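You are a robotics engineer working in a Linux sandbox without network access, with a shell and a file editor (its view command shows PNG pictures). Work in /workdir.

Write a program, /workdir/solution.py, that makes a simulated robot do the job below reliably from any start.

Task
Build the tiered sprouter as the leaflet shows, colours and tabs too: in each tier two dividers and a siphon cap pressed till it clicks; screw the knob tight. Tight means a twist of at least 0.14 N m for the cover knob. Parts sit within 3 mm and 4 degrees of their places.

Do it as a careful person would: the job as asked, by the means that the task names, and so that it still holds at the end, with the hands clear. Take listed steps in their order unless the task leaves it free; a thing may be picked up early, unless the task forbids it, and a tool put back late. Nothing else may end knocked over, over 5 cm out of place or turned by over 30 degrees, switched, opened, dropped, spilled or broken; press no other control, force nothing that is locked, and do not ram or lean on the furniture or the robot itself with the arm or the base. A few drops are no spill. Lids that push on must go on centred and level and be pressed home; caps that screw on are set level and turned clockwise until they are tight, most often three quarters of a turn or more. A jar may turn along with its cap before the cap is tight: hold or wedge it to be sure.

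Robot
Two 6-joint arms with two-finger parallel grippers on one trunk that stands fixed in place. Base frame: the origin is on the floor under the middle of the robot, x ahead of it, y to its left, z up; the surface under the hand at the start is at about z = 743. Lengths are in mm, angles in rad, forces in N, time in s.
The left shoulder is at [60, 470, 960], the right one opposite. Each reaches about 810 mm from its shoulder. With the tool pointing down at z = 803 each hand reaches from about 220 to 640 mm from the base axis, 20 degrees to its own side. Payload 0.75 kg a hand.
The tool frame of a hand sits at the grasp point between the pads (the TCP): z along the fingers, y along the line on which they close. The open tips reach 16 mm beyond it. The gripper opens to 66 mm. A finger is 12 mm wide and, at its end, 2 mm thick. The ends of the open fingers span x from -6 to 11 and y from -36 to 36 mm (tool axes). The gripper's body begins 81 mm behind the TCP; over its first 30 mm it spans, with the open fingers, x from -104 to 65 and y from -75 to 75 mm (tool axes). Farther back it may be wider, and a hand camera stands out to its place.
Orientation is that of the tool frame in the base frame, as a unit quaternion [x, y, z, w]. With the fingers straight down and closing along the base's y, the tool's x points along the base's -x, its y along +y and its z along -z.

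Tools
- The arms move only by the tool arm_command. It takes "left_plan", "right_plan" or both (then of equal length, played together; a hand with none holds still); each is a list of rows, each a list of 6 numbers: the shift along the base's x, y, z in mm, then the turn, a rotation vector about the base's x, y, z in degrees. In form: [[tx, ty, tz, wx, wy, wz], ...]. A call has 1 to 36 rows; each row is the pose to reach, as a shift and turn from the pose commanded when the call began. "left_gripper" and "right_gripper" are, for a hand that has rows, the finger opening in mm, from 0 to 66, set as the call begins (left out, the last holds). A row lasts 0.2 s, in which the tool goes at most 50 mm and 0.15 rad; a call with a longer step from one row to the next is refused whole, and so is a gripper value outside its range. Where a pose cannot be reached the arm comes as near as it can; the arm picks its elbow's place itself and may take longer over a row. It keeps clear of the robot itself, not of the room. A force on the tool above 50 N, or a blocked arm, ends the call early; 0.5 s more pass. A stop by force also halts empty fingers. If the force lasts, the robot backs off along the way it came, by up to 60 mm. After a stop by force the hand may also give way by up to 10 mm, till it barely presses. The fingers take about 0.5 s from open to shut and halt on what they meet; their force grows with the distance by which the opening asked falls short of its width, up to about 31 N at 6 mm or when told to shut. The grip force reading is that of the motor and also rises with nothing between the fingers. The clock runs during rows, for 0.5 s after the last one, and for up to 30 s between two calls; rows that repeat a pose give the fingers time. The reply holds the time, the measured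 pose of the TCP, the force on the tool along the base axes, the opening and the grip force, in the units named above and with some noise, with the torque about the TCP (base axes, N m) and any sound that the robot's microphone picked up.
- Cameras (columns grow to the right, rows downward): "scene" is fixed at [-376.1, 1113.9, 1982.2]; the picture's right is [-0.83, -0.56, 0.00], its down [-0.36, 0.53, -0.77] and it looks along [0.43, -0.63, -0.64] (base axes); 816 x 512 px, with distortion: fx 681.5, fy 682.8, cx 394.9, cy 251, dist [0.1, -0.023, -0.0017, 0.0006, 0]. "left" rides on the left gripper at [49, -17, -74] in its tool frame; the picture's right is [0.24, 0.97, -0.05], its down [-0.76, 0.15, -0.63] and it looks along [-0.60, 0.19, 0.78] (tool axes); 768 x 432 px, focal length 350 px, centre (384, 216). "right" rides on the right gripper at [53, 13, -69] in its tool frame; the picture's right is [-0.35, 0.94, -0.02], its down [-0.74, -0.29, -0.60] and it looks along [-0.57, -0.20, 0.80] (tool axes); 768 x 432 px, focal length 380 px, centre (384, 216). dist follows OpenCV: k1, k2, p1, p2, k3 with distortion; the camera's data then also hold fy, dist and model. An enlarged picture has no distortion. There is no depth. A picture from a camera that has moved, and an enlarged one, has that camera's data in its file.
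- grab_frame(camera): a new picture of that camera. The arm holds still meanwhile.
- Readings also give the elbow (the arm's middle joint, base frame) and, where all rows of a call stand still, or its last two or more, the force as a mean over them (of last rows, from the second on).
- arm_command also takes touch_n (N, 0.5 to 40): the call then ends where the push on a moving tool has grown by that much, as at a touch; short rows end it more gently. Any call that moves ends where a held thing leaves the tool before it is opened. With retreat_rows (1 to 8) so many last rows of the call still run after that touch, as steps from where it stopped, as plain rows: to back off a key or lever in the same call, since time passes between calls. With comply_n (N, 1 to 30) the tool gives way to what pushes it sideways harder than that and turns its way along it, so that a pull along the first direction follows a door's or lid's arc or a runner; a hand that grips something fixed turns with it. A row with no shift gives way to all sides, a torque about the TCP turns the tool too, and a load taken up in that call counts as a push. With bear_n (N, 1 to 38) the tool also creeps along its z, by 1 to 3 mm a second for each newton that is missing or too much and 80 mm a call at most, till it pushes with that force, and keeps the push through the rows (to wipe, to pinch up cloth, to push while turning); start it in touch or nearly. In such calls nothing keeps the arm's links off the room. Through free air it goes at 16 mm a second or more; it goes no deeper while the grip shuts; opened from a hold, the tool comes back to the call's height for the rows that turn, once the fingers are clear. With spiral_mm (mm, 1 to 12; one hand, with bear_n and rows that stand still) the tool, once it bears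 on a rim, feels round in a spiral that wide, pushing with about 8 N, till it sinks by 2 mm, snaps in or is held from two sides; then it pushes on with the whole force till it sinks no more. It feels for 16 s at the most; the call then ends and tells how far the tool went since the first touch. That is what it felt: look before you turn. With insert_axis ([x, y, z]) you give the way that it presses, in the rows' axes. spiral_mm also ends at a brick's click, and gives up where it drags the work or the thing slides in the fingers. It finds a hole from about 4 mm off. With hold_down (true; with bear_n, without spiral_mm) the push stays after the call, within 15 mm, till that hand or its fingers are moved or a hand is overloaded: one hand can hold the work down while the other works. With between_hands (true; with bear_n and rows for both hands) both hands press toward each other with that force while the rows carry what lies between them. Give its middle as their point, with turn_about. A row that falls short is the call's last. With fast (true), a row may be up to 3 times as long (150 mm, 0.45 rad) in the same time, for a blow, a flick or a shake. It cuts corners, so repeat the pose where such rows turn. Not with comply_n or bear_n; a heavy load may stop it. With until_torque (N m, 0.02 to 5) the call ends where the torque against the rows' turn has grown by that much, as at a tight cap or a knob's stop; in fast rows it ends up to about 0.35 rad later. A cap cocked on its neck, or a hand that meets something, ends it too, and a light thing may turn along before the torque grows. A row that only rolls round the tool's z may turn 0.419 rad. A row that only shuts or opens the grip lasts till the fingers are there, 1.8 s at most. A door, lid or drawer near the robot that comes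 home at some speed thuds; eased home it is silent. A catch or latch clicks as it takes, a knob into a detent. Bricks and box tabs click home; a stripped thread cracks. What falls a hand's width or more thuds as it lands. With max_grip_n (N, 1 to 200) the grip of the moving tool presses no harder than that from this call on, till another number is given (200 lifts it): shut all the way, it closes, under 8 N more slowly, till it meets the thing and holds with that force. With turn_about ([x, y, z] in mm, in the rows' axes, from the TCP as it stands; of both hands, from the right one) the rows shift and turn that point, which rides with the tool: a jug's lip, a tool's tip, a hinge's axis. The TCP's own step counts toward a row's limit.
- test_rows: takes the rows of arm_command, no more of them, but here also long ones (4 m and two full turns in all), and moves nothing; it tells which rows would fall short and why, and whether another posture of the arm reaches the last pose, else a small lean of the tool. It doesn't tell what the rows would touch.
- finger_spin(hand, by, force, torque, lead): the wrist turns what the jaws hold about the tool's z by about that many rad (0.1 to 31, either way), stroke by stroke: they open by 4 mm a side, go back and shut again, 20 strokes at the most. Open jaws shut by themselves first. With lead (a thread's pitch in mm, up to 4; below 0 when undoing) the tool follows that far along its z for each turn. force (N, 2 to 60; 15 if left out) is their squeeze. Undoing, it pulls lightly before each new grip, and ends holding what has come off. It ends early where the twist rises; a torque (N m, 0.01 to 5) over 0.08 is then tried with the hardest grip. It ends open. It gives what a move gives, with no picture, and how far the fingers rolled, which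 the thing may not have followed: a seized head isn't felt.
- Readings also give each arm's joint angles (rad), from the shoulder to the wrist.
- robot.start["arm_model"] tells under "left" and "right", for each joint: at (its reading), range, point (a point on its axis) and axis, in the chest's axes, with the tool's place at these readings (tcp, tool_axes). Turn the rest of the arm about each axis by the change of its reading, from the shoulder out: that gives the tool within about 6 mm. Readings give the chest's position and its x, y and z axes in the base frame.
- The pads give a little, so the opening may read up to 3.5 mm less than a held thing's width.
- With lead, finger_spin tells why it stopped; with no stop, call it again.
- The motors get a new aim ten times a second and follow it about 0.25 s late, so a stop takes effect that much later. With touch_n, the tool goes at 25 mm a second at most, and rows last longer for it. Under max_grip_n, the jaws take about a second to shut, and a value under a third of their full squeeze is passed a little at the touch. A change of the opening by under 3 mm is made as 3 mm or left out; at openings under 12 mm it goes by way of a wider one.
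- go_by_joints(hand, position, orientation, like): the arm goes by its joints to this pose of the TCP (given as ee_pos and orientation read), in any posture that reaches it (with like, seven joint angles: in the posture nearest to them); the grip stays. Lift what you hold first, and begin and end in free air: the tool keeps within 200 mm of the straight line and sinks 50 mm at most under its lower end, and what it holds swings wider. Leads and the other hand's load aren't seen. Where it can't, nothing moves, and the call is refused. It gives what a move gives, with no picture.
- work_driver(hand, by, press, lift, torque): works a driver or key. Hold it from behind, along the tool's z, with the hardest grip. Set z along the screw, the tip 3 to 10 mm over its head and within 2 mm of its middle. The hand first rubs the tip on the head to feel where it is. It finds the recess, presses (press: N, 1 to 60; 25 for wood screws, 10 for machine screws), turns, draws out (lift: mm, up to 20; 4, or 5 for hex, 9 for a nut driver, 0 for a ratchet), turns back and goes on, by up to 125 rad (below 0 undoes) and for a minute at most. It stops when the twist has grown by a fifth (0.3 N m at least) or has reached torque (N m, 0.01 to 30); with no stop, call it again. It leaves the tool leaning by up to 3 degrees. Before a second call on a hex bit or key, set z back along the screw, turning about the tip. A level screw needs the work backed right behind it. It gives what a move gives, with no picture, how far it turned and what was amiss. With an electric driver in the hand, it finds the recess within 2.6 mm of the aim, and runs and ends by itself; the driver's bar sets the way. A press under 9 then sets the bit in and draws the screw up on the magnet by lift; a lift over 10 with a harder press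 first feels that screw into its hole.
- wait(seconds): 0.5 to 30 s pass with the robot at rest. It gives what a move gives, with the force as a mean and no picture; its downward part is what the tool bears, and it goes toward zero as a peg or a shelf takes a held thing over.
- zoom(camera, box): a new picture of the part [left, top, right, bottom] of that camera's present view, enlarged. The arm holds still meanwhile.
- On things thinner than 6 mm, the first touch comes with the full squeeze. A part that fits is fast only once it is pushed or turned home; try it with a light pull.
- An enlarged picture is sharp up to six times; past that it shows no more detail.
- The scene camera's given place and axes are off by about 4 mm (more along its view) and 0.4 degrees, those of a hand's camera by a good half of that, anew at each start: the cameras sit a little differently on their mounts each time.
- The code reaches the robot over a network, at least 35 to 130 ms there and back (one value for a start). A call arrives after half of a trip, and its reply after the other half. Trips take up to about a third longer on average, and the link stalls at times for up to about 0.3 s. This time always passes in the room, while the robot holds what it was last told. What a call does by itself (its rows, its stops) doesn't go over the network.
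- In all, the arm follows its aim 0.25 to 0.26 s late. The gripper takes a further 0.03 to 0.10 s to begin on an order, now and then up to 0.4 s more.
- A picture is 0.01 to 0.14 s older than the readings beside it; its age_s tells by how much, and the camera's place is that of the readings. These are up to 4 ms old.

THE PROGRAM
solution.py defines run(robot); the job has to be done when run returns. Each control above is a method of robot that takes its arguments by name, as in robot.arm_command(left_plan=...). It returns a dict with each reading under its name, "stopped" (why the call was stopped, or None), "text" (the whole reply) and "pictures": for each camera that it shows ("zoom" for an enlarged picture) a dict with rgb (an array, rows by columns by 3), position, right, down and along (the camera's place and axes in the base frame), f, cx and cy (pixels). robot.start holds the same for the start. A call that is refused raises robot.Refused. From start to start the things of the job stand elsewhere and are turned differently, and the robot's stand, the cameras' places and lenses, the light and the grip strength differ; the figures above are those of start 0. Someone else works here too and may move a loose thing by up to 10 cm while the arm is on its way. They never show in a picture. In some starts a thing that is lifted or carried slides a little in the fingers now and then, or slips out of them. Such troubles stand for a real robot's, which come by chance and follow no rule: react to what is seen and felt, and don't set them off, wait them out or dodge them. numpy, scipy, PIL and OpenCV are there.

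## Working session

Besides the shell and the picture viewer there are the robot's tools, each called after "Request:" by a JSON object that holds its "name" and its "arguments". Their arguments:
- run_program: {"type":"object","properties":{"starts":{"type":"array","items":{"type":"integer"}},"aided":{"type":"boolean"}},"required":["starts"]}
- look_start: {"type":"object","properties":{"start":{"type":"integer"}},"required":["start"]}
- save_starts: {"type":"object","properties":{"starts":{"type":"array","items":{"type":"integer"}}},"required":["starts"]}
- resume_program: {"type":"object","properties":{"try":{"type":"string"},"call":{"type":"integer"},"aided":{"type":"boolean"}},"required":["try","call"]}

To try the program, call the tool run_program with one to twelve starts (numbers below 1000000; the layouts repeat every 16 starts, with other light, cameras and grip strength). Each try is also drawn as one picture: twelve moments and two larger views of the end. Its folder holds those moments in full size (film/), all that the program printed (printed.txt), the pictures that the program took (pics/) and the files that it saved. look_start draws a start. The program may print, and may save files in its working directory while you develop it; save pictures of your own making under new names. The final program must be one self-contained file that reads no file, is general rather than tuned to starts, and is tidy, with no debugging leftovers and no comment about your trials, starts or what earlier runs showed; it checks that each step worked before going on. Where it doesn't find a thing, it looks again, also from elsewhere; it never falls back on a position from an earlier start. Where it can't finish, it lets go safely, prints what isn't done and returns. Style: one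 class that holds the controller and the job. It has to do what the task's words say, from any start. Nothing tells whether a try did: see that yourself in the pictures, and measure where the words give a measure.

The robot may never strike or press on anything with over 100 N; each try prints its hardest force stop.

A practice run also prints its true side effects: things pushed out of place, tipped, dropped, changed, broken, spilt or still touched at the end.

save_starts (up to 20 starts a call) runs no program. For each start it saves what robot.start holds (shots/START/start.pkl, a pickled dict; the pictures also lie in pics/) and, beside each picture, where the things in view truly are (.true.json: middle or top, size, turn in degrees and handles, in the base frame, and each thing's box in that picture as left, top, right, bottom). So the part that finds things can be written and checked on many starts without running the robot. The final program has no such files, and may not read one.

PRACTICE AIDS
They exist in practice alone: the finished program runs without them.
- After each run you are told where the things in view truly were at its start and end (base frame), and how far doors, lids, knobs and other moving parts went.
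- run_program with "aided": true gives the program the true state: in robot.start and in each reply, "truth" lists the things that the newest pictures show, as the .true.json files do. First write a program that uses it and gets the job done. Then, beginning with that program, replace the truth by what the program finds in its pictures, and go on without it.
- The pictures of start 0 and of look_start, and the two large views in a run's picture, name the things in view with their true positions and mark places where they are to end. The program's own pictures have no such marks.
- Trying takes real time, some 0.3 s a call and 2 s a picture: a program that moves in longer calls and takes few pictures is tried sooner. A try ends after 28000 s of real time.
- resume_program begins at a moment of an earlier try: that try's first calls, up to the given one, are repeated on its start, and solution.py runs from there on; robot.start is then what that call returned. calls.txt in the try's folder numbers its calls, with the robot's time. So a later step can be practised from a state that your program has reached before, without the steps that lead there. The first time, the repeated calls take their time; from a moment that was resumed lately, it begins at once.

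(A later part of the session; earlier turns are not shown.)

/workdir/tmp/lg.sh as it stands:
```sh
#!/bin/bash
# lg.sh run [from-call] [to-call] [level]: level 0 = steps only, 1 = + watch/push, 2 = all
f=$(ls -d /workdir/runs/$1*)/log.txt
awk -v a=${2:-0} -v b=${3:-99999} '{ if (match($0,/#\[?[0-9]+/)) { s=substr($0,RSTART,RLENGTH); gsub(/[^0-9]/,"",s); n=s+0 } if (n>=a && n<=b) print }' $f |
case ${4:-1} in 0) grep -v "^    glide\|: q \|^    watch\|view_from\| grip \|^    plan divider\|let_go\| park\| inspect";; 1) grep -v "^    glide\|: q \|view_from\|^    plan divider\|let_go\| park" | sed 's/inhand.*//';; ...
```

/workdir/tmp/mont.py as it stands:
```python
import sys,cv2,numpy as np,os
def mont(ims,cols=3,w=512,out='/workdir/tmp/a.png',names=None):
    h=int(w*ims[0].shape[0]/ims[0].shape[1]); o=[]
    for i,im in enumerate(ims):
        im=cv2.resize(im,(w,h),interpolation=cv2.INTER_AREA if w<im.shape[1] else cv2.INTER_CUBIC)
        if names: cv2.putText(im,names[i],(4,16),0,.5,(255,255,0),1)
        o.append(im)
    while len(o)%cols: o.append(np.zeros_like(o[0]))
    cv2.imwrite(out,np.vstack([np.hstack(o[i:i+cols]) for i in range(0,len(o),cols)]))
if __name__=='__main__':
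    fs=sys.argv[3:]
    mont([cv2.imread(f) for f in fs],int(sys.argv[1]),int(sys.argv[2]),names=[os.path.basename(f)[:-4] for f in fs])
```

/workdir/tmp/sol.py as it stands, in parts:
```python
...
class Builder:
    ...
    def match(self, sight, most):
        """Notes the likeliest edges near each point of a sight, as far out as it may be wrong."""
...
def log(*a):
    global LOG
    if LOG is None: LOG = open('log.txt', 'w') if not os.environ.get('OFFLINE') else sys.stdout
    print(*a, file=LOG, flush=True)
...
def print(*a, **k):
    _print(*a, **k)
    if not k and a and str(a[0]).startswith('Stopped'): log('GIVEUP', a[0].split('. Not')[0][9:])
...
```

Request:
{"name": "run_program", "arguments": {"starts": [1,2,3,5,6,7,8,9,10,11,12,13], "aided": true}}

```text
start 1: the program ran to its end; ended at 1402 s after 944 calls; force stops 0; side effects: none; picture: runs/035_start1/film.png
truly, at the start (base frame, mm): sprouter base middle [415.0, -53.0, 753.0], turned 83.0 degrees; green tier middle [520.0, -262.0, 761.0], turned -85.0 degrees; bed divider middle [350.0, -413.0, 752.0], turned 71.0 degrees; bed divider middle [343.0, -463.0, 752.0], turned -95.0 degrees; yellow tier middle [370.0, -260.0, 761.0], turned 99.0 degrees; bed divider middle [350.0, -488.0, 752.0], turned 90.0 degrees; bed divider middle [493.0, -406.0, 752.0], turned 81.0 degrees; orange tier middle [365.0, 166.0, 760.0], turned 81.0 degrees; bed divider middle [526.0, -433.0, 752.0], turned 87.0 degrees; bed divider middle [523.0, -475.0, 752.0], turned 93.0 degrees; sprouter cover middle [507.0, 146.0, 755.0], turned -89.0 degrees; siphon cap middle [591.0, 253.0, 747.0], turned -144.0 degrees; siphon cap middle [563.0, 370.0, 739.0], turned -150.0 degrees; siphon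 cap middle [304.0, 371.0, 739.0], turned 166.0 degrees; cover knob middle [420.0, 372.0, 749.0], turned -33.0 degrees; divider board middle [428.0, -344.0, 741.0], turned -90.0 degrees
truly, at the end (base frame, mm): sprouter base middle [332.0, -11.0, 753.0], turned 166.0 degrees; green tier middle [322.0, -9.0, 791.0], turned 166.0 degrees; yellow tier middle [340.0, -13.0, 827.0], turned -14.0 degrees; orange tier middle [322.0, -9.0, 864.0], turned 165.0 degrees; sprouter cover middle [332.0, -12.0, 896.0], turned 165.0 degrees; cover knob middle [332.0, -12.0, 912.0], turned -162.0 degrees; divider board middle [428.0, -344.0, 741.0], turned -90.0 degrees; siphon board middle [449.0, 211.0, 735.0], turned -99.0 degrees
The sprouter is built and its knob is tight.

start 2: the program ran to its end; ended at 1189 s after 828 calls; force stops 0; side effects: none; picture: runs/035_start2/film.png
truly, at the start (base frame, mm): sprouter base middle [470.0, -48.0, 771.0], turned -127.0 degrees; green tier middle [545.0, 202.0, 778.0], turned 89.0 degrees; bed divider middle [338.0, -382.0, 770.0], turned 85.0 degrees; bed divider middle [329.0, -436.0, 770.0], turned 83.0 degrees; yellow tier middle [389.0, 207.0, 778.0], turned 88.0 degrees; bed divider middle [333.0, -472.0, 770.0], turned -117.0 degrees; bed divider middle [466.0, -419.0, 770.0], turned 93.0 degrees; orange tier middle [491.0, -285.0, 779.0], turned 73.0 degrees; bed divider middle [479.0, -454.0, 770.0], turned 83.0 degrees; bed divider middle [464.0, -505.0, 770.0], turned 85.0 degrees; sprouter cover middle [336.0, -271.0, 774.0], turned 85.0 degrees; siphon cap middle [604.0, 308.0, 765.0], turned -30.0 degrees; siphon cap middle [591.0, 350.0, 765.0], turned -24.0 degrees; siphon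 cap middle [455.0, 422.0, 758.0], turned -71.0 degrees; cover knob middle [335.0, 407.0, 759.0], turned -142.0 degrees; divider board middle [417.0, -341.0, 759.0], turned -97.0 degrees
truly, at the end (base frame, mm): sprouter base middle [336.0, -20.0, 771.0], turned 180.0 degrees; green tier middle [325.0, -22.0, 808.0], turned 180.0 degrees; yellow tier middle [344.0, -23.0, 844.0], turned 0.0 degrees; bed divider middle [358.0, -24.0, 880.0], turned -180.0 degrees; orange tier middle [324.0, -23.0, 880.0], turned -180.0 degrees; bed divider middle [308.0, -23.0, 880.0], turned -180.0 degrees; sprouter cover middle [334.0, -24.0, 911.0], turned -180.0 degrees; siphon cap middle [281.0, -23.0, 880.0], turned -90.0 degrees; cover knob middle [335.0, 407.0, 759.0], turned -142.0 degrees; divider board middle [417.0, -341.0, 759.0], turned -97.0 degrees; siphon board middle [475.0, 223.0, 753.0], turned -86.0 degrees
Stopped: the knob cannot be reached. Not fitted: knob.

start 3: the program ran to its end; ended at 1396 s after 995 calls; force stops 0; side effects: none; picture: runs/035_start3/film.png
truly, at the start (base frame, mm): sprouter base middle [433.0, 11.0, 758.0], turned 65.0 degrees; green tier middle [473.0, -195.0, 765.0], turned 91.0 degrees; bed divider middle [503.0, -381.0, 757.0], turned 82.0 degrees; bed divider middle [508.0, -413.0, 757.0], turned 79.0 degrees; yellow tier middle [446.0, 348.0, 765.0], turned 10.0 degrees; bed divider middle [488.0, -462.0, 757.0], turned 85.0 degrees; bed divider middle [642.0, -361.0, 757.0], turned 94.0 degrees; orange tier middle [607.0, -191.0, 765.0], turned 85.0 degrees; bed divider middle [664.0, -382.0, 757.0], turned 95.0 degrees; bed divider middle [640.0, -454.0, 757.0], turned 88.0 degrees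; sprouter cover middle [474.0, 196.0, 760.0], turned -162.0 degrees; siphon cap middle [563.0, 383.0, 744.0], turned 105.0 degrees; siphon cap middle [423.0, 470.0, 744.0], turned -15.0 degrees; siphon cap middle [318.0, 141.0, 752.0], turned 171.0 degrees; cover knob middle [251.0, 392.0, 750.0], turned 101.0 degrees; siphon board middle [395.0, 263.0, 740.0], turned 11.0 degrees
truly, at the end (base frame, mm): sprouter base middle [352.0, 26.0, 758.0], turned -18.0 degrees; green tier middle [361.0, 24.0, 794.0], turned -18.0 degrees; yellow tier middle [342.0, 30.0, 830.0], turned 162.0 degrees; bed divider middle [327.0, 35.0, 866.0], turned 162.0 degrees; orange tier middle [359.0, 24.0, 866.0], turned -18.0 degrees; bed divider middle [374.0, 19.0, 866.0], turned 162.0 degrees; sprouter cover middle [371.0, 65.0, 903.0], turned 158.0 degrees; cover knob middle [371.0, 65.0, 926.0], turned -17.0 degrees; siphon board middle [394.0, 277.0, 740.0], turned 8.0 degrees; divider board middle [561.0, -298.0, 746.0], turned -86.0 degrees
Stopped: the knob does not screw down tight. Not fitted: knob.

start 5: the program ran to its end; ended at 1598 s after 1125 calls; force stops 0; side effects: none; picture: runs/035_start5/film.png
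truly, at the start (base frame, mm): sprouter base middle [417.0, 42.0, 763.0], turned -160.0 degrees; green tier middle [525.0, -186.0, 770.0], turned 85.0 degrees; bed divider middle [358.0, -306.0, 762.0], turned 86.0 degrees; bed divider middle [383.0, -342.0, 762.0], turned 83.0 degrees; yellow tier middle [405.0, 244.0, 771.0], turned -103.0 degrees; bed divider middle [339.0, -386.0, 762.0], turned -116.0 degrees; bed divider middle [521.0, -325.0, 762.0], turned 86.0 degrees; orange tier middle [386.0, -204.0, 770.0], turned -100.0 degrees; bed divider middle [516.0, -382.0, 762.0], turned -117.0 degrees; bed divider middle [483.0, -427.0, 762.0], turned 83.0 degrees; sprouter cover middle [546.0, 252.0, 766.0], turned 72.0 degrees; siphon cap middle [656.0, 403.0, 750.0], turned 12.0 degrees; siphon cap middle [657.0, 447.0, 750.0], turned -161.0 degrees; siphon cap middle [388.0, 375.0, 758.0], turned -83.0 degrees; cover knob middle [363.0, 449.0, 760.0], turned 88.0 degrees; divider board middle [449.0, -266.0, 751.0], turned -100.0 degrees
truly, at the end (base frame, mm): sprouter base middle [409.0, 29.0, 763.0], turned 155.0 degrees; green tier middle [401.0, 31.0, 799.0], turned 155.0 degrees; bed divider middle [358.0, -306.0, 762.0], turned 86.0 degrees; yellow tier middle [418.0, 22.0, 834.0], turned -25.0 degrees; bed divider middle [521.0, -325.0, 762.0], turned 86.0 degrees; orange tier middle [386.0, -204.0, 770.0], turned -100.0 degrees; bed divider middle [432.0, 17.0, 834.0], turned -25.0 degrees; bed divider middle [387.0, 37.0, 834.0], turned 155.0 degrees; sprouter cover middle [548.0, 251.0, 766.0], turned 72.0 degrees; siphon cap middle [456.0, 5.0, 834.0], turned 85.0 degrees; siphon cap middle [467.0, 433.0, 760.0], turned -125.0 degrees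; cover knob middle [366.0, 450.0, 760.0], turned 88.0 degrees; siphon board middle [475.0, 308.0, 746.0], turned -91.0 degrees; divider board middle [449.0, -266.0, 751.0], turned -100.0 degrees
Stopped: the siphon cap 2 does not go in. Not fitted: orange tier, cover, divider 1, divider 5, siphon cap 1, siphon cap 2, knob.

start 6: the program ran to its end; ended at 1068 s after 697 calls; force stops 0; side effects: none; picture: runs/035_start6/film.png
truly, at the start (base frame, mm): sprouter base middle [445.0, -31.0, 763.0], turned -75.0 degrees; green tier middle [582.0, -211.0, 771.0], turned 104.0 degrees; bed divider middle [427.0, -395.0, 762.0], turned 116.0 degrees; bed divider middle [447.0, -422.0, 762.0], turned 99.0 degrees; yellow tier middle [333.0, 130.0, 770.0], turned -67.0 degrees; bed divider middle [438.0, -465.0, 762.0], turned -60.0 degrees; bed divider middle [606.0, -340.0, 762.0], turned -67.0 degrees; orange tier middle [466.0, 209.0, 770.0], turned 114.0 degrees; bed divider middle [601.0, -399.0, 762.0], turned 99.0 degrees; bed divider middle [623.0, -426.0, 762.0], turned 100.0 degrees; sprouter cover middle [433.0, -246.0, 766.0], turned 90.0 degrees; siphon cap middle [464.0, 350.0, 757.0], turned -88.0 degrees; siphon cap middle [459.0, 415.0, 757.0], turned -12.0 degrees; siphon cap middle [301.0, 397.0, 749.0], turned -22.0 degrees; cover knob middle [330.0, 362.0, 759.0], turned -147.0 degrees; divider board middle [508.0, -304.0, 751.0], turned -81.0 degrees
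truly, at the end (base frame, mm): sprouter base middle [417.0, -159.0, 763.0], turned -161.0 degrees; green tier middle [455.0, -241.0, 795.0], turned 19.0 degrees; bed divider middle [470.0, -236.0, 795.0], turned -161.0 degrees; yellow tier middle [462.0, -326.0, 809.0], turned -161.0 degrees; bed divider middle [421.0, -253.0, 795.0], turned 19.0 degrees; bed divider middle [462.0, -375.0, 808.0], turned 20.0 degrees; orange tier middle [493.0, -355.0, 809.0], turned 20.0 degrees; bed divider middle [510.0, -356.0, 808.0], turned -160.0 degrees; sprouter cover middle [525.0, -469.0, 766.0], turned -160.0 degrees; siphon cap middle [496.0, -226.0, 795.0], turned -72.0 degrees; divider board middle [541.0, -381.0, 751.0], turned -74.0 degrees; siphon board middle [384.0, 234.0, 745.0], turned -73.0 degrees
Stopped: the cover was not found again. Not fitted: knob.

start 7: the program ran to its end; ended at 1551 s after 1056 calls; force stops 3, the hardest at 75 N; side effects: st siphon0 on the floor; picture: runs/035_start7/film.png
truly, at the start (base frame, mm): sprouter base middle [520.0, -28.0, 764.0], turned 52.0 degrees; green tier middle [540.0, -303.0, 771.0], turned -90.0 degrees; bed divider middle [365.0, -421.0, 763.0], turned 101.0 degrees; bed divider middle [371.0, -464.0, 763.0], turned 97.0 degrees; yellow tier middle [377.0, -291.0, 771.0], turned 82.0 degrees; bed divider middle [371.0, -499.0, 763.0], turned 97.0 degrees; bed divider middle [529.0, -409.0, 763.0], turned 93.0 degrees; orange tier middle [626.0, 177.0, 772.0], turned 93.0 degrees; bed divider middle [544.0, -455.0, 763.0], turned 86.0 degrees; bed divider middle [524.0, -500.0, 763.0], turned -73.0 degrees; sprouter cover middle [476.0, 174.0, 767.0], turned -80.0 degrees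; siphon cap middle [718.0, 301.0, 751.0], turned 46.0 degrees; siphon cap middle [611.0, 362.0, 760.0], turned -66.0 degrees; siphon cap middle [447.0, 307.0, 760.0], turned -99.0 degrees; cover knob middle [400.0, 420.0, 753.0], turned 76.0 degrees; divider board middle [462.0, -359.0, 753.0], turned -94.0 degrees
truly, at the end (base frame, mm): sprouter base middle [391.0, -45.0, 764.0], turned 89.0 degrees; green tier middle [390.0, -35.0, 800.0], turned 89.0 degrees; yellow tier middle [389.0, -53.0, 834.0], turned -91.0 degrees; bed divider middle [389.0, -67.0, 868.0], turned 89.0 degrees; orange tier middle [389.0, -34.0, 868.0], turned 89.0 degrees; bed divider middle [390.0, -18.0, 868.0], turned 89.0 degrees; sprouter cover middle [476.0, 174.0, 767.0], turned -80.0 degrees; cover knob middle [400.0, 420.0, 753.0], turned 76.0 degrees; divider board middle [461.0, -359.0, 753.0], turned -94.0 degrees; siphon board middle [541.0, 239.0, 747.0], turned -90.0 degrees
Stopped: the cap could not be fitted. Not fitted: cover, siphon cap 3, knob.

start 8: the program ran to its end; ended at 1457 s after 941 calls; force stops 2, the hardest at 53 N; side effects: none; picture: runs/035_start8/film.png
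truly, at the start (base frame, mm): sprouter base middle [509.0, 31.0, 763.0], turned 21.0 degrees; green tier middle [526.0, 322.0, 770.0], turned 98.0 degrees; bed divider middle [373.0, -322.0, 762.0], turned 94.0 degrees; bed divider middle [376.0, -358.0, 762.0], turned 109.0 degrees; yellow tier middle [516.0, -154.0, 771.0], turned 97.0 degrees; bed divider middle [366.0, -392.0, 762.0], turned 99.0 degrees; bed divider middle [495.0, -319.0, 762.0], turned -74.0 degrees; orange tier middle [362.0, -185.0, 771.0], turned 92.0 degrees; bed divider middle [510.0, -356.0, 762.0], turned 116.0 degrees; bed divider middle [513.0, -380.0, 762.0], turned 121.0 degrees; sprouter cover middle [393.0, 288.0, 765.0], turned 99.0 degrees; siphon cap middle [606.0, 294.0, 758.0], turned -28.0 degrees; siphon cap middle [616.0, 489.0, 750.0], turned -48.0 degrees; siphon cap middle [313.0, 307.0, 758.0], turned 77.0 degrees; cover knob middle [314.0, 396.0, 759.0], turned 161.0 degrees; divider board middle [442.0, -249.0, 751.0], turned -86.0 degrees
truly, at the end (base frame, mm): sprouter base middle [369.0, 51.0, 763.0], turned -31.0 degrees; green tier middle [377.0, 49.0, 800.0], turned -31.0 degrees; bed divider middle [348.0, 67.0, 800.0], turned 149.0 degrees; bed divider middle [391.0, 41.0, 800.0], turned 149.0 degrees; yellow tier middle [516.0, -154.0, 771.0], turned 97.0 degrees; bed divider middle [366.0, -392.0, 762.0], turned 99.0 degrees; bed divider middle [495.0, -319.0, 762.0], turned -74.0 degrees; orange tier middle [362.0, -185.0, 771.0], turned 92.0 degrees; bed divider middle [510.0, -356.0, 762.0], turned 116.0 degrees; bed divider middle [513.0, -380.0, 762.0], turned 121.0 degrees; sprouter cover middle [393.0, 288.0, 765.0], turned 99.0 degrees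; siphon cap middle [624.0, 296.0, 750.0], turned -6.0 degrees; siphon cap middle [426.0, 471.0, 760.0], turned 99.0 degrees; siphon cap middle [425.0, 18.0, 799.0], turned -104.0 degrees; cover knob middle [315.0, 396.0, 759.0], turned 161.0 degrees; siphon board middle [446.0, 348.0, 745.0], turned -83.0 degrees
Stopped: the cap could not be fitted. Not fitted: yellow tier, orange tier, cover, divider 1, divider 3, divider 4, divider 5, siphon cap 1, siphon cap 2, siphon cap 3, knob.

start 9: the program ran to its end; ended at 579 s after 385 calls; force stops 0; side effects: none; picture: runs/035_start9/film.png
truly, at the start (base frame, mm): sprouter base middle [386.0, 9.0, 762.0], turned 64.0 degrees; green tier middle [491.0, 258.0, 769.0], turned 108.0 degrees; bed divider middle [411.0, -346.0, 761.0], turned 98.0 degrees; bed divider middle [430.0, -373.0, 761.0], turned 108.0 degrees; yellow tier middle [402.0, -201.0, 769.0], turned 101.0 degrees; bed divider middle [405.0, -419.0, 761.0], turned -58.0 degrees; bed divider middle [549.0, -302.0, 761.0], turned 88.0 degrees; orange tier middle [342.0, 240.0, 769.0], turned -81.0 degrees; bed divider middle [562.0, -347.0, 761.0], turned 92.0 degrees; bed divider middle [555.0, -387.0, 761.0], turned -92.0 degrees; sprouter cover middle [533.0, -167.0, 765.0], turned 97.0 degrees; siphon cap middle [587.0, 399.0, 749.0], turned -65.0 degrees; siphon cap middle [500.0, 407.0, 756.0], turned -51.0 degrees; siphon cap middle [290.0, 344.0, 756.0], turned -80.0 degrees; cover knob middle [310.0, 389.0, 758.0], turned -14.0 degrees; divider board middle [476.0, -269.0, 750.0], turned -82.0 degrees
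truly, at the end (base frame, mm): sprouter base middle [347.0, 34.0, 762.0], turned -15.0 degrees; green tier middle [356.0, 32.0, 798.0], turned -15.0 degrees; bed divider middle [371.0, 27.0, 833.0], turned 165.0 degrees; yellow tier middle [339.0, 36.0, 833.0], turned 165.0 degrees; bed divider middle [549.0, -302.0, 761.0], turned 88.0 degrees; orange tier middle [342.0, 240.0, 769.0], turned -81.0 degrees; bed divider middle [563.0, -347.0, 761.0], turned 92.0 degrees; bed divider middle [554.0, -386.0, 761.0], turned -92.0 degrees; sprouter cover middle [534.0, -167.0, 765.0], turned 97.0 degrees; siphon cap middle [587.0, 399.0, 749.0], turned -65.0 degrees; siphon cap middle [293.0, 344.0, 756.0], turned 3.0 degrees; cover knob middle [310.0, 389.0, 758.0], turned -14.0 degrees; siphon board middle [423.0, 289.0, 744.0], turned -85.0 degrees; divider board middle [476.0, -269.0, 750.0], turned -82.0 degrees
Stopped: the yellow tier was not found again. Not fitted: orange tier, cover, divider 2, divider 5, divider 6, siphon cap 1, siphon cap 3, knob.

start 10: the program ran to its end; ended at 1565 s after 1108 calls; force stops 0; side effects: none; picture: runs/035_start10/film.png
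truly, at the start (base frame, mm): sprouter base middle [360.0, -60.0, 763.0], turned -111.0 degrees; green tier middle [413.0, 170.0, 769.0], turned -99.0 degrees; bed divider middle [303.0, -415.0, 762.0], turned 84.0 degrees; bed divider middle [299.0, -451.0, 762.0], turned 84.0 degrees; yellow tier middle [549.0, 137.0, 769.0], turned -104.0 degrees; bed divider middle [299.0, -492.0, 762.0], turned 66.0 degrees; bed divider middle [472.0, -419.0, 762.0], turned 86.0 degrees; orange tier middle [454.0, -289.0, 770.0], turned -102.0 degrees; bed divider middle [467.0, -459.0, 762.0], turned 88.0 degrees; bed divider middle [433.0, -483.0, 762.0], turned 81.0 degrees; sprouter cover middle [316.0, -280.0, 765.0], turned 84.0 degrees; siphon cap middle [668.0, 230.0, 749.0], turned -24.0 degrees; siphon cap middle [590.0, 326.0, 757.0], turned -75.0 degrees; siphon cap middle [412.0, 349.0, 757.0], turned -152.0 degrees; cover knob middle [384.0, 337.0, 759.0], turned -55.0 degrees; divider board middle [384.0, -355.0, 751.0], turned -96.0 degrees
truly, at the end (base frame, mm): sprouter base middle [321.0, -52.0, 763.0], turned -116.0 degrees; green tier middle [318.0, -60.0, 799.0], turned -116.0 degrees; bed divider middle [303.0, -415.0, 762.0], turned 84.0 degrees; bed divider middle [333.0, -29.0, 799.0], turned 64.0 degrees; yellow tier middle [550.0, 135.0, 769.0], turned -104.0 degrees; bed divider middle [311.0, -74.0, 799.0], turned 64.0 degrees; bed divider middle [472.0, -419.0, 762.0], turned 86.0 degrees; orange tier middle [454.0, -289.0, 770.0], turned -102.0 degrees; bed divider middle [467.0, -459.0, 762.0], turned 88.0 degrees; bed divider middle [433.0, -483.0, 762.0], turned 81.0 degrees; sprouter cover middle [316.0, -280.0, 765.0], turned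 84.0 degrees; siphon cap middle [668.0, 230.0, 749.0], turned -24.0 degrees; siphon cap middle [399.0, 246.0, 759.0], turned 146.0 degrees; siphon cap middle [299.0, -98.0, 799.0], turned 87.0 degrees; cover knob middle [385.0, 335.0, 759.0], turned -55.0 degrees; divider board middle [384.0, -355.0, 751.0], turned -96.0 degrees
Stopped: the siphon cap 2 does not go in. Not fitted: yellow tier, orange tier, cover, divider 1, divider 2, divider 3, divider 6, siphon cap 1, siphon cap 2, siphon cap 3, knob.

start 11: the program ran to its end; ended at 1493 s after 1045 calls; force stops 0; side effects: none; picture: runs/035_start11/film.png
truly, at the start (base frame, mm): sprouter base middle [401.0, 53.0, 765.0], turned 72.0 degrees; green tier middle [484.0, 267.0, 773.0], turned -90.0 degrees; bed divider middle [334.0, -354.0, 764.0], turned 78.0 degrees; bed divider middle [357.0, -405.0, 764.0], turned -110.0 degrees; yellow tier middle [501.0, -263.0, 772.0], turned -81.0 degrees; bed divider middle [357.0, -438.0, 764.0], turned 89.0 degrees; bed divider middle [497.0, -372.0, 764.0], turned 103.0 degrees; orange tier middle [373.0, -263.0, 772.0], turned -83.0 degrees; bed divider middle [475.0, -417.0, 764.0], turned 108.0 degrees; bed divider middle [516.0, -433.0, 764.0], turned 96.0 degrees; sprouter cover middle [345.0, 266.0, 768.0], turned 89.0 degrees; siphon cap middle [609.0, 308.0, 753.0], turned -32.0 degrees; siphon cap middle [485.0, 447.0, 761.0], turned -102.0 degrees; siphon cap middle [352.0, 424.0, 761.0], turned -85.0 degrees; cover knob middle [292.0, 391.0, 763.0], turned 69.0 degrees; siphon board middle [411.0, 328.0, 749.0], turned -89.0 degrees
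truly, at the end (base frame, mm): sprouter base middle [330.0, 57.0, 765.0], turned 127.0 degrees; green tier middle [324.0, 62.0, 799.0], turned 127.0 degrees; yellow tier middle [335.0, 48.0, 832.0], turned -53.0 degrees; orange tier middle [324.0, 61.0, 865.0], turned 127.0 degrees; sprouter cover middle [330.0, 53.0, 893.0], turned 127.0 degrees; cover knob middle [330.0, 53.0, 908.0], turned -47.0 degrees; siphon board middle [411.0, 328.0, 749.0], turned -89.0 degrees; divider board middle [428.0, -309.0, 754.0], turned -91.0 degrees
The sprouter is built and its knob is tight.

start 12: the program ran to its end; ended at 1438 s after 1019 calls; force stops 0; side effects: none; picture: runs/035_start12/film.png
truly, at the start (base frame, mm): sprouter base middle [478.0, 6.0, 753.0], turned 100.0 degrees; green tier middle [414.0, -240.0, 760.0], turned 100.0 degrees; bed divider middle [428.0, -355.0, 752.0], turned 91.0 degrees; bed divider middle [438.0, -376.0, 752.0], turned 94.0 degrees; yellow tier middle [553.0, 231.0, 760.0], turned -99.0 degrees; bed divider middle [419.0, -423.0, 752.0], turned 111.0 degrees; bed divider middle [560.0, -330.0, 752.0], turned 53.0 degrees; orange tier middle [577.0, -219.0, 760.0], turned -87.0 degrees; bed divider middle [568.0, -387.0, 752.0], turned 91.0 degrees; bed divider middle [576.0, -421.0, 752.0], turned 105.0 degrees; sprouter cover middle [401.0, 249.0, 756.0], turned 83.0 degrees; siphon cap middle [612.0, 341.0, 749.0], turned -109.0 degrees; siphon cap middle [549.0, 397.0, 749.0], turned 47.0 degrees; siphon cap middle [442.0, 343.0, 749.0], turned 142.0 degrees; cover knob middle [371.0, 358.0, 750.0], turned -126.0 degrees; divider board middle [497.0, -291.0, 742.0], turned -89.0 degrees
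truly, at the end (base frame, mm): sprouter base middle [399.0, 73.0, 753.0], turned 154.0 degrees; green tier middle [391.0, 75.0, 787.0], turned 154.0 degrees; yellow tier middle [406.0, 67.0, 820.0], turned -26.0 degrees; orange tier middle [391.0, 74.0, 853.0], turned 154.0 degrees; sprouter cover middle [399.0, 69.0, 881.0], turned -26.0 degrees; cover knob middle [399.0, 69.0, 896.0], turned -42.0 degrees; divider board middle [497.0, -291.0, 742.0], turned -89.0 degrees; siphon board middle [486.0, 283.0, 737.0], turned -96.0 degrees
The sprouter is built and its knob is tight.

start 13: the program ran to its end; ended at 6258 s after 2713 calls; force stops 0; side effects: none; picture: runs/035_start13/film.png
truly, at the start (base frame, mm): sprouter base middle [445.0, -65.0, 759.0], turned -22.0 degrees; green tier middle [486.0, -264.0, 766.0], turned -79.0 degrees; bed divider middle [350.0, -395.0, 758.0], turned 86.0 degrees; bed divider middle [348.0, -425.0, 758.0], turned 93.0 degrees; yellow tier middle [520.0, 150.0, 767.0], turned 83.0 degrees; bed divider middle [313.0, -455.0, 758.0], turned 92.0 degrees; bed divider middle [464.0, -397.0, 758.0], turned 96.0 degrees; orange tier middle [353.0, -283.0, 766.0], turned 89.0 degrees; bed divider middle [489.0, -427.0, 758.0], turned 82.0 degrees; bed divider middle [451.0, -484.0, 758.0], turned 99.0 degrees; sprouter cover middle [364.0, 189.0, 762.0], turned 74.0 degrees; siphon cap middle [588.0, 313.0, 755.0], turned -179.0 degrees; siphon cap middle [553.0, 365.0, 755.0], turned 80.0 degrees; siphon cap middle [348.0, 381.0, 755.0], turned 63.0 degrees; cover knob middle [401.0, 392.0, 757.0], turned 21.0 degrees; siphon board middle [462.0, 224.0, 743.0], turned -98.0 degrees
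truly, at the end (base frame, mm): sprouter base middle [330.0, -1.0, 759.0], turned -11.0 degrees; green tier middle [340.0, -1.0, 792.0], turned -11.0 degrees; bed divider middle [351.0, -380.0, 749.0], turned 80.0 degrees; bed divider middle [347.0, -418.0, 751.0], turned 86.0 degrees; yellow tier middle [324.0, 2.0, 825.0], turned 169.0 degrees; bed divider middle [463.0, -384.0, 749.0], turned 87.0 degrees; orange tier middle [353.0, -283.0, 766.0], turned 89.0 degrees; bed divider middle [454.0, -490.0, 749.0], turned 73.0 degrees; sprouter cover middle [364.0, 189.0, 762.0], turned 74.0 degrees; siphon cap middle [588.0, 309.0, 755.0], turned -96.0 degrees; siphon cap middle [549.0, 366.0, 755.0], turned 166.0 degrees; divider board middle [411.0, -344.0, 748.0], turned -94.0 degrees; siphon board middle [462.0, 224.0, 743.0], turned -98.0 degrees
Stopped: the divider could not be fitted. Not fitted: orange tier, cover, divider 2, divider 3, divider 4, divider 5, siphon cap 2, siphon cap 3, knob.
```

```bash
cd /workdir; python3 tmp/su.py 035; df -h . | tail -1
```

```text
035/1 48 Bps |77 Tp:. |107 Dp:.:. |150 Dp:...:. |219 Crpsrpsp:... |301 Tp:. |334 Dp:..:. |392 Dp:.:. |432 Crpsrpsp:. |501 Tp:. |532 Dp:.:. |573 Dp:.:. |618 Crpsrpsp:. |684 Vp:... |733 Kp:..ooooooot END 944 1402.4
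035/2 46 Bps |72 Tp:(8) |191 Dp:.:. |230 Dp:...:. |284 Crpsp:. |339 Tp:. |372 Dp:..:. |420 Dp:.:. |454 Crpsrpsp:..PPXp:...P |613 Tp:.. |656 Dp:.:. |690 Dp:.:. |727 Crpsrpsp!:. |792 V!p:. |824 Kr GIVEUP the knob cannot be reached END 828 1189.1
035/3 58 Bps |85 Tp:. |118 Dp:.:. |158 Dp:.:. |198 Crpsp:(11):.. |367 Tp:. |397 Dp:...:. |458 Dp:.:. |500 Crpsp:. |544 Tp:.... |611 Dp:.:.. |667 Dp:.:. |706 Crpsrps!p:.... |800 Vp:. |835 KrpL?rpsL?p:(6)ot GIVEUP the knob does not screw down tight END 995 1396.2
035/5 54 BpL?ps |93 Tp:. |130 Dp:.:. |178 Dp:..:. |230 Crpsp:. |290 Tp:. |319 Dp:.:... |378 Dp:.:.. |427 Crpsp:.PPXpL?rps?rps?p:(11):(11):(11) GIVEUP the siphon cap 2 does not go ins END 1125 1598.5
035/6 54 Bps |84 Tp:. |116 Dp:.:. |167 Dp:.:. |212 Crpsp:. |261 Tp:. |293 Dp:.:. |332 Dp:.:. |372 Crpsp:. |421 Tp:. |451 Dp:.:. |490 Dp:.:. |532 Crpsrpsp:.. |604 V!p:. |639 Krpsp* GIVEUP the cover was not found againsL END 697 1068.3
035/7 48 Bp!!s |77 Tp:. |109 Dp:.:. |153 Dp:.:.. |210 Crpsp:(6) |303 Tp:. |332 Dp:.:. |373 Dp:.:. |407 Crpsrpsp:. |469 Tp:. |497 Dp:.:. |531 Dp:..:. |576 Crpsrps#!#!#!*L?!!!!!r?!!!!!!!!!!r?!!!!!!!!!!r?!!!!!!!!!!!r?!!!!!!!!!!!r?!!!!!!!!!r?!!!!!!!!!!!r?!!!!!!!!!r?!!!!!!!!!!!r?!!!!!!!!!!!!r GIVEUP the cap could not be fitted END 1056 1551.3
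035/8 58 Bp!!!s |87 Tp:. |116 Dp:.:. |152 Dp:.:. |199 Crpsrpsp:.PPXp:(5)PPXp:.PPXp:(10)PPXp:.PPXp:...PPXp:(6)PPXpL?#!rps?!#!rps GIVEUP the cap could not be fitted END 941 1456.6
035/9 42 Bps |71 Tp:. |107 Dp:.:. |149 Dp:.:. |191 Crpsp:.P |256 Tp:. |292 Dp:.:... |350 Dp GIVEUP the yellow tier was not found agains END 385 579.0
035/10 60 Bps |90 Tp:(6) |178 Dp:..:. |226 Dp:.:. |263 Crpsrpsp:.PPXpL?!rps?rps?p:(11)!:(9)!.!!!.!:.!..!.!!.!.!!!!.!!!!!!!.... GIVEUP the siphon cap 2 does not go ins!L END 1108 1565.0
035/11 50 Bps |78 Tp:. |107 Dp:....!:.! |200 Dp:(5):. |273 Crpsp:(5)P |365 Tp:(7) |454 Dp:...:. |511 Dp:.:.. |562 Crpsp:. |608 Tp:.. |646 Dp:.:. |688 Dp:.:. |729 Crpsrpsp:. |796 Vp:. |826 Kp:.oooooooot END 1045 1492.8
035/12 42 BpL?ps |75 Tp:.. |121 Dp:.:... |173 Dp:.:. |213 Crpsp:. |263 Tp:. |295 Dp:.:. |331 Dp:.:. |374 Crpsp:(11):.PP |544 Tp:. |581 Dp:...:. |638 Dp:.:. |677 Crpsrpsp:.P |755 Vp:. |791 Kp:.ooooooot END 1019 1438.5
035/13 56 Bp!s |83 Tp:. |111 Dp:..:. |165 DpL?pL??pL???p:.:. |485 CrpsL?p:.P |556 Tp:..Xp:. |640 D???pL????r????r????r????r????r????r????r????r????r????r????r GIVEUP the divider could not be fitted END 2713 6258.2
/dev/vda        252G   15G   67G  18% /
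```

```bash
cd /workdir && tmp/lg.sh 035_start8 245 345 1 | head -90
```

```text
    #245 grip (0,) w 15.3 N 32.6 F [-0.2  0.   0.6]
#246 t=406 seat .
    watch True off [-0.7  2.2 32.6] [ 0.2  1.  -0.1] 
#250 t=411 thread . 12 1
#250 t=411 line_up . 18 [0.0, 0.0, 0.0] False
    watch True off [-0.7 -0.5 19.1] [-0.5  0.6  0.3] 
    watch True off [-0.1 -0.2  7.7] [-0.1 -0.6  0.1] 
    push 2: moved [0.1 0.  1.6] z 818.2 F [-0.7  1.   5.3] w 15.3 {'stopped': None}
    push 12: moved [-0.   0.2 -0.3] z 817.9 F [ 6.3 -6.7 14.8] w 15.3 {'stopped': None}
    push 18: moved [-1.4  1.1 -2. ] z 815.9 F [ 10.1 -14.9  14. ] w 15.3 {'stopped': None}
    push 24: moved [-1.1  0.3 -2. ] z 813.9 F [  7.7 -10.7  15.1] w 15.3 {'stopped': None}
    #266 grip ((30.588092058962417),) w 30.3 N 0.1 F [-2.8  4.2 -0.5]
#267 t=434 press .
    push 12: moved [-1.4  0.9 -1.3] z 827.7 F [ 4.  -7.2 14.1] w 0.0 {'stopped': None}
    push 20: moved [-1.9  2.6 -0.4] z 827.3 F [ 8.  -9.8 20.4] w 0.0 {'stopped': None}
    push 28: moved [-2.4  3.1 -1. ] z 826.3 F [ 10.5 -11.8  27. ] w 0.0 {'stopped': None}
    push 36: moved [ -4.3   7.9 -12.3] z 814.0 F [ 4.9 -6.2 24.2] w 0.0 {'stopped': None}
  #280 press FAILED
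#280 t=458 press .
    push 12: moved [-1.4 -0.3 -1.1] z 828.0 F [ 1.5 -6.  14.9] w 0.0 {'stopped': None}
    push 20: moved [-0.1  1.8 -0.4] z 827.6 F [ 8.3 -9.7 21.4] w 0.0 {'stopped': None}
    push 28: moved [-2.   2.3 -0.3] z 827.3 F [ 4.1 -5.2 24.4] w 0.0 {'stopped': None}
    push 36: moved [-1.4  2.1 -0.7] z 826.7 F [ 7.  -9.4 34.7] w 0.0 {'stopped': None}
  #290 press FAILED
  #290 seat FAILED
    plan siphon cap 1: left cost 3.3 tilts 8 8 w 16.6 goal [419.  31. 789.] lean 0 yaw -16 cpu 0.1
#292 t=484 pick .
    #300 grip (0,) w 15.6 N 33.0 F [-0.3  0.5  0.6]
#301 t=498 seat .
    watch True off [-0.2 -0.  35.3] [-0.5  0.6  0.1] 
#307 t=506 thread . 12 1
#307 t=506 line_up . 18 [0.0, 0.0, 0.0] False
    watch True off [-0.4 -0.4 17.7] [-0.8  0.1  0.3] 
#315 t=516 line_up . 18 [0.0, 0.0, 0.0] True
    watch True off [-0.8  0.1 18.3] [-0.7  0.5  0. ] 
#320 t=521 line_up . 18 [0.0, 1.0, 0.0] True
    watch True off [-1.2  1.5 18.2] [-0.2  1.5  0.1] 
#330 t=532 line_up . 18 [0.0, -1.0, 0.0] True
    watch True off [ 0.3 -0.1 18.3] [ 0.1 -0.4 -0.1] 
#336 t=538 line_up . 18 [1.0, 0.0, 0.0] True
    watch True off [ 1.1  0.8 19.1] [ 0.6 -0.7 -0.2] 
```

```bash
cd /workdir && grep -h -B3 "snap" runs/035_start*/log.txt | grep -v "^--" | grep "push" | awk '{print $2, $(NF-1), $NF}' | sort | uniq -c | sort -k2 -n | head -40; grep -c "snap" runs/035_start*/log.txt
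```

```text
      3 2: 'heard': 'snap'}
      9 2: {'stopped': None}
      4 12: 'heard': 'snap'}
     15 12: {'stopped': None}
      5 18: 'heard': 'snap'}
      5 18: {'stopped': None}
      6 20: {'stopped': None}
      5 24: 'heard': 'snap'}
      2 28: 'heard': 'snap'}
      4 28: {'stopped': None}
      1 36: {'stopped': None}
      3 36: 'heard': 'snap'}
runs/035_start1/log.txt:6
runs/035_start10/log.txt:1
runs/035_start11/log.txt:6
runs/035_start12/log.txt:6
runs/035_start13/log.txt:2
runs/035_start2/log.txt:5
runs/035_start3/log.txt:6
runs/035_start5/log.txt:3
runs/035_start6/log.txt:6
runs/035_start7/log.txt:4
runs/035_start8/log.txt:0
runs/035_start9/log.txt:2
```

```bash
cd /workdir && for s in 1 2 3 5 6 7 8 9 10 11 12 13; do echo "== $s"; python3 - $s <<'E'
import re,sys
out='';cap=False
for l in open(f'/workdir/runs/035_start{sys.argv[1]}/log.txt'):
    if re.match(r'#\d+ .* add ',l):
        cap='siphon' in l
    if not cap: continue
    m=re.match(r'    plan siphon.*tilts (\d+) (\d+)',l)
    if m: tilt=m.group(2)
    if re.match(r'#\d+ .* seat',l):
        if out: print(out)
        out=l.split()[0]+f' tilt{tilt}'
    if re.match(r'#\d+ .* press',l): out+=' P'
    m=re.match(r'    push (\d+): moved \[(.*?)\] z (\S+) F \[(.*?)\]',l)
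    if m:
        F=[float(v) for v in m.group(4).split()]; z=float(m.group(3))
        if 'z0' not in out: z0=z; out+=' z0'
        out+=f" {z-z0:.1f}/{F[2]:.0f}"+('*' if 'snap' in l else '')
print(out[:400])
E
done | cut -c1-260
```

```text
== 1
#269 tilt0 z0 0.0/4 -1.2/14*
#479 tilt16 z0 0.0/4 0.1/9 0.1/19 -1.2/22*
#666 tilt8 z0 0.0/7*
== 2
#320 tilt8 z0 0.0/11 -1.0/16*
#499 tilt16 z0 0.0/8 -0.1/12 -0.2/17 -0.4/23 P 11.4/15 11.2/18 11.0/27 10.9/34 P 11.4/16 11.2/19 11.2/27 11.3/36
#556 tilt8 z0 0.0/5 -0.2/16 -0.2/18 -0.2/23 P 10.2/17 9.8/23 9.6/31 9.9/39
#771 tilt0 z0 0.0/7 -0.3/18 -1.4/22*
== 3
#233 tilt8 z0 0.0/3 -0.4/16 -1.2/18*
#529 tilt0 z0 0.0/12*
#751 tilt8 z0 0.0/3 0.0/9 -1.0/15*
== 5
#266 tilt0 z0 0.0/12 0.0/17 -0.1/20 -1.4/23*
#457 tilt8 z0 0.0/4 -0.1/13 -0.3/19 -0.3/25 P 10.0/15 9.6/22 9.5/33 9.5/41 P -2.7/4 -13.4/12 -13.4/30 -13.6/39
#682 tilt8
== 6
#242 tilt16 z0 0.0/5 -0.6/10 -1.3/18*
#399 tilt8 z0 0.0/10 -0.1/13 -1.1/19*
#579 tilt16 z0 0.0/3 -1.7/15*
== 7
#244 tilt8 z0 0.0/3 -1.1/11*
#453 tilt32 z0 0.0/6*
== 8
#246 tilt8 z0 0.0/5 -0.3/15 -2.3/14 -4.3/15 P 9.5/14 9.1/20 8.1/27 -4.2/24 P 9.8/15 9.4/21 9.1/24 8.5/35
#301 tilt8 z0 0.0/-1 -0.3/6 -0.9/12 -5.4/15 P 10.1/14 9.5/19 8.8/29 -3.9/26 P 10.5/14 9.9/19 9.5/26 8.7/32
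#388 tilt8 z0 0.0/3 -0.2/14 -2.8/15 -4.8/16 P 9.9/15 9.6/19 8.9/22 -2.7/22 P 10.6/12 9.7/17 8.9/23 -3.0/28
#449 tilt8 z0 0.0/12 0.0/12 -3.5/11 -7.1/19 P 12.0/11 11.3/21 11.1/26 10.6/32 P 11.7/14 12.0/18 11.1/26 10.5/33
#586 tilt8 z0 0.0/3 -0.2/12 -1.7/16 -4.6/16 P 11.4/12 10.6/20 10.3/28 9.3/29 P 10.9/15 10.1/20 9.7/27 -2.3/21
#644 tilt8 z0 0.0/4 -0.2/10 -0.5/15 -4.8/14 P 10.3/15 9.8/20 9.3/24 8.4/34 P 10.5/14 9.7/20 8.7/25 8.0/38
#713 tilt8 z0 0.0/4 -0.3/11 -0.7/11 -6.0/14 P 8.8/15 8.6/17 7.8/29 7.1/36 P 8.7/11 7.9/20 7.1/22 1.4/32
== 9
#222 tilt8 z0 0.0/3 -0.2/13 -0.5/19 -0.3/22 P 11.6/10 10.6/21 10.1/30*
== 10
#314 tilt8 z0 0.0/11 0.0/12 -0.3/16 -4.1/18 P 5.1/7 -12.0/9 -12.6/28 -12.8/39 P -0.6/2 -12.2/12 -12.4/28 -12.5/35
#543 tilt8
== 11
#303 tilt8 z0 0.0/11 0.1/15 0.0/20 -0.4/26 P 8.2/10 7.2/19 7.2/30 6.6/38*
#587 tilt1 z0 0.0/4 -0.1/12 -0.2/20 -1.6/26*
#777 tilt1 z0 0.0/14 0.0/17 -0.2/22 -1.3/26*
== 12
#245 tilt8 z0 0.0/11 -0.2/16 -0.3/21 -1.2/26*
#400 tilt8 z0 0.0/12 0.0/12 -0.1/18 -0.2/23 P 9.4/15 9.3/20 9.1/28 9.0/33 P 9.5/15 9.5/20 9.6/25 8.5/35*
#724 tilt0 z0 0.0/7 -0.1/14 -0.6/22 -0.7/23 P 9.8/10 9.5/21 8.3/29*
== 13
#523 tilt8 z0 0.0/12 -0.1/15 -0.3/18 -0.8/25 P 9.0/7 8.2/16 7.6/26 6.8/34*
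```

```bash
cd /workdir && ls runs/035_start8/ov | sed -n '1,400p' | awk -F. '$1>240 && $1<310' | tr '\n' ' '; cat tmp/ov.sh; tmp/lg.sh 035_start8 250 292 2 | grep -v "^    watch\|line_up" | cut -c1-150; tmp/lg.sh 035_start2 598 614 2
```

```text
0242.jpg 0247.jpg 0249.jpg 0250.jpg 0252.jpg 0253.jpg 0259.jpg 0260.jpg 0294.jpg 0297.jpg 0304.jpg 0306.jpg 0307.jpg 0309.jpg #!/bin/bash
# ov.sh run cols width n...
r=$1; c=$2; w=$3; shift 3; f=""; for n in "$@"; do f="$f $(ls /workdir/runs/$r*/ov/$(printf %04d $n).jpg)"; done; python3 /workdir/tmp/mont.py $c $w $f
#250 t=411 thread . 12 1
    glide x1 off [-0.5  0.4  0.1] [-0.2  0.9  0.3] F [ 1.5 -1.6  2.1] w 15.3
  #[252, 253] rl siphon cap 1: q 0.84 sc 0.87 sh 0.72 su 1 at [419.  31. 818.] err [ 5.8  8.1 -0.6] tilt 0.9/1
  #[252, 253] rl green tier: q 0.89 sc 0.82 sh 0.52 su 1 at [383.  53. 800.] err [ 4.7  7.7 -0.4] yaw 0.4 tilt 0.1/0
    glide x1 off [ 0.7  0.2 -0.5] [-0.1  0.3  0.1] F [-0.5  1.1  2.8] w 15.3
    glide x1 off [-1.7  0.2 -2.3] [ 0.1  1.  -0.3] F [-5.9  8.2  0.7] w 15.3
    glide x1 off [ 0.9 -0.2 -0.2] [-0.   0.4  0.2] F [ 2.9 -1.3  1.4] w 15.3
    glide x1 off [ 0.5  0.3 -0.5] [0.1 0.5 0.2] F [ 3.  -3.2  0.8] w 15.3
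    glide x1 off [-0.5 -0.   0.6] [-0.3  0.2  0.1] F [ 1.9 -2.1  1.7] w 15.3
  #[259, 260] rl siphon cap 1: q 0.63 sc 0.73 sh 0.70 su 0 at [419.  31. 807.] err [6.  7.  0.4] tilt 0.6/1
  #[259, 260] rl green tier: q 0.88 sc 0.80 sh 0.43 su 0 at [383.  53. 800.] err [ 5.5  7.7 -0.4] yaw 0.4 tilt 0.1/0
    push 2: moved [0.1 0.  1.6] z 818.2 F [-0.7  1.   5.3] w 15.3 {'stopped': None}
    glide x1 off [-0.2 -0.1  1.6] [-0.4 -0.5  0. ] F [-0.7  1.   5.3] w 15.3
    push 12: moved [-0.   0.2 -0.3] z 817.9 F [ 6.3 -6.7 14.8] w 15.3 {'stopped': None}
    push 18: moved [-1.4  1.1 -2. ] z 815.9 F [ 10.1 -14.9  14. ] w 15.3 {'stopped': None}
    push 24: moved [-1.1  0.3 -2. ] z 813.9 F [  7.7 -10.7  15.1] w 15.3 {'stopped': None}
#264 t=429 let_go . green tier [419.0, 31.0, 789.0] [0.5, 0.5, 0.5, 0.01, 0.01, 0.0]
    #266 grip ((30.588092058962417),) w 30.3 N 0.1 F [-2.8  4.2 -0.5]
    glide x1 off [-0.6  0.2  1.1] [-0.2  0.2  0.1] F [ 0.6 -0.1 -3.3] w 30.3
#267 t=434 press .
    glide x1 off [0.7 0.  0.7] [ 0.2  0.1 -0.1] F [-6.6  8.3  0.3] w 0.0
    glide x5 off [ 0.7 -0.2  0.5] [-0.1 -0.1 -0.5] F [-2.   1.9 -0.1] w 0.0
    glide x1 off [ 1.1 -0.9  2.7] [-0.2 -0.1 -0.1] F [-5.3  5.9  3.2] w 0.0
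    push 12: moved [-1.4  0.9 -1.3] z 827.7 F [ 4.  -7.2 14.1] w 0.0 {'stopped': None}
    push 20: moved [-1.9  2.6 -0.4] z 827.3 F [ 8.  -9.8 20.4] w 0.0 {'stopped': None}
    push 28: moved [-2.4  3.1 -1. ] z 826.3 F [ 10.5 -11.8  27. ] w 0.0 {'stopped': None}
    push 36: moved [ -4.3   7.9 -12.3] z 814.0 F [ 4.9 -6.2 24.2] w 0.0 {'stopped': None}
    glide x1 off [0.  0.7 1.5] [ 0.3  0.1 -0.3] F [ 1.8 -2.  -2.2] w 0.0
  #280 press FAILED
#280 t=458 press .
    glide x1 off [-0.7  1.  -0.5] [-0.1 -0.  -0.1] F [ 1.  -1.   2.8] w 0.0
    glide x2 off [ 0.2 -0.3 -0.2] [-0.   0.1  0.1] F [ 0.4 -1.3 -2. ] w 0.0
    glide x1 off [ 1.3 -1.5  2.8] [-0.2 -0.   0.1] F [ 2.  -1.3  4.7] w 0.0
    push 12: moved [-1.4 -0.3 -1.1] z 828.0 F [ 1.5 -6.  14.9] w 0.0 {'stopped': None}
    push 20: moved [-0.1  1.8 -0.4] z 827.6 F [ 8.3 -9.7 21.4] w 0.0 {'stopped': None}
    push 28: moved [-2.   2.3 -0.3] z 827.3 F [ 4.1 -5.2 24.4] w 0.0 {'stopped': None}
    push 36: moved [-1.4  2.1 -0.7] z 826.7 F [ 7.  -9.4 34.7] w 0.0 {'stopped': None}
    glide x1 off [-0.4  0.5 -1. ] [ 0.  -0.1  0.4] F [-0.6  0.9 -4.3] w 0.0
  #290 press FAILED
  #290 seat FAILED
    plan siphon cap 1: left cost 3.3 tilts 8 8 w 16.6 goal [419.  31. 789.] lean 0 yaw -16 cpu 0.1
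#290 t=478 park left
#291 t=483 view_from right [374.54, 57.5, 809.99] 310 40 1.03 .
#292 t=484 pick .
#599 t=866 let_go . yellow tier [389.0, -17.0, 830.0] [0.5, 0.5, 0.5, 0.01, 0.01, 0.0]
    #601 grip ((30.83959154594605),) w 30.6 N 0.1 F [0.  1.  0.9]
    glide x1 off [-1.4 -0.4 -2.7] [-0.1  0.3  0.2] F [ 0.1 -1.5 -3.8] w 30.6
#602 t=870 press .
    glide x1 off [-0.9  2.4  2.6] [ 0.3 -0.3  0.2] F [-1.7 -1.9  2.1] w 0.0
    glide x3 off [-0.1 -0.2 -1.3] [-0.3 -0.3 -0.1] F [ 2.6  4.2 -2.2] w 0.0
    glide x1 off [0.6 0.1 1.8] [-0.3 -0.5 -0.2] F [-1.2 -0.6  3.8] w 0.0
    push 12: moved [-0.4 -0.1 -0.4] z 869.0 F [ 4.2  8.2 16.6] w 0.0 {'stopped': None}
    push 20: moved [-1.5 -0.3 -0.4] z 868.6 F [ 7.  11.9 23.2] w 0.0 {'stopped': None}
    push 28: moved [ 0.2 -0.7 -0.2] z 868.4 F [10.9 16.2 31. ] w 0.0 {'stopped': None}
    push 36: moved [-0.1 -0.6  0.2] z 868.7 F [12.1 18.9 39. ] w 0.0 {'stopped': None}
  #612 arm_command: None heard: snap
    glide x1 off [ 0.3 -0.5  0.7] [-0.1 -0.2 -0.1] F [-2.4 -2.3 -4.3] w 0.0
#613 t=892 add ['orange tier'] yellow tier [0.0, 0.0, 34.0]
    plan orange tier: right cost 1.9 tilts 0 0 w 2.5 goal [336. -17. 856.] lean 0 yaw -179 cpu 0.0
#613 t=892 park right
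#614 t=897 view_from left [336.27, -17.25, 851.33] 310 40 -1.05 .
```

```bash
cd /workdir && ls runs/035_start2; grep -n "^ *61[012]" runs/035_start2/calls.txt | cut -c1-600; tmp/ov.sh 035_start8 3 520 259 260 294 297 306 307
```

```text
calls.txt
film
film.png
log.txt
moves.txt
ov
pics
printed.txt
snap
solution.py
610:610 885.5 s arm_command
611:611 888.7 s arm_command
612:612 890.1 s arm_command
```

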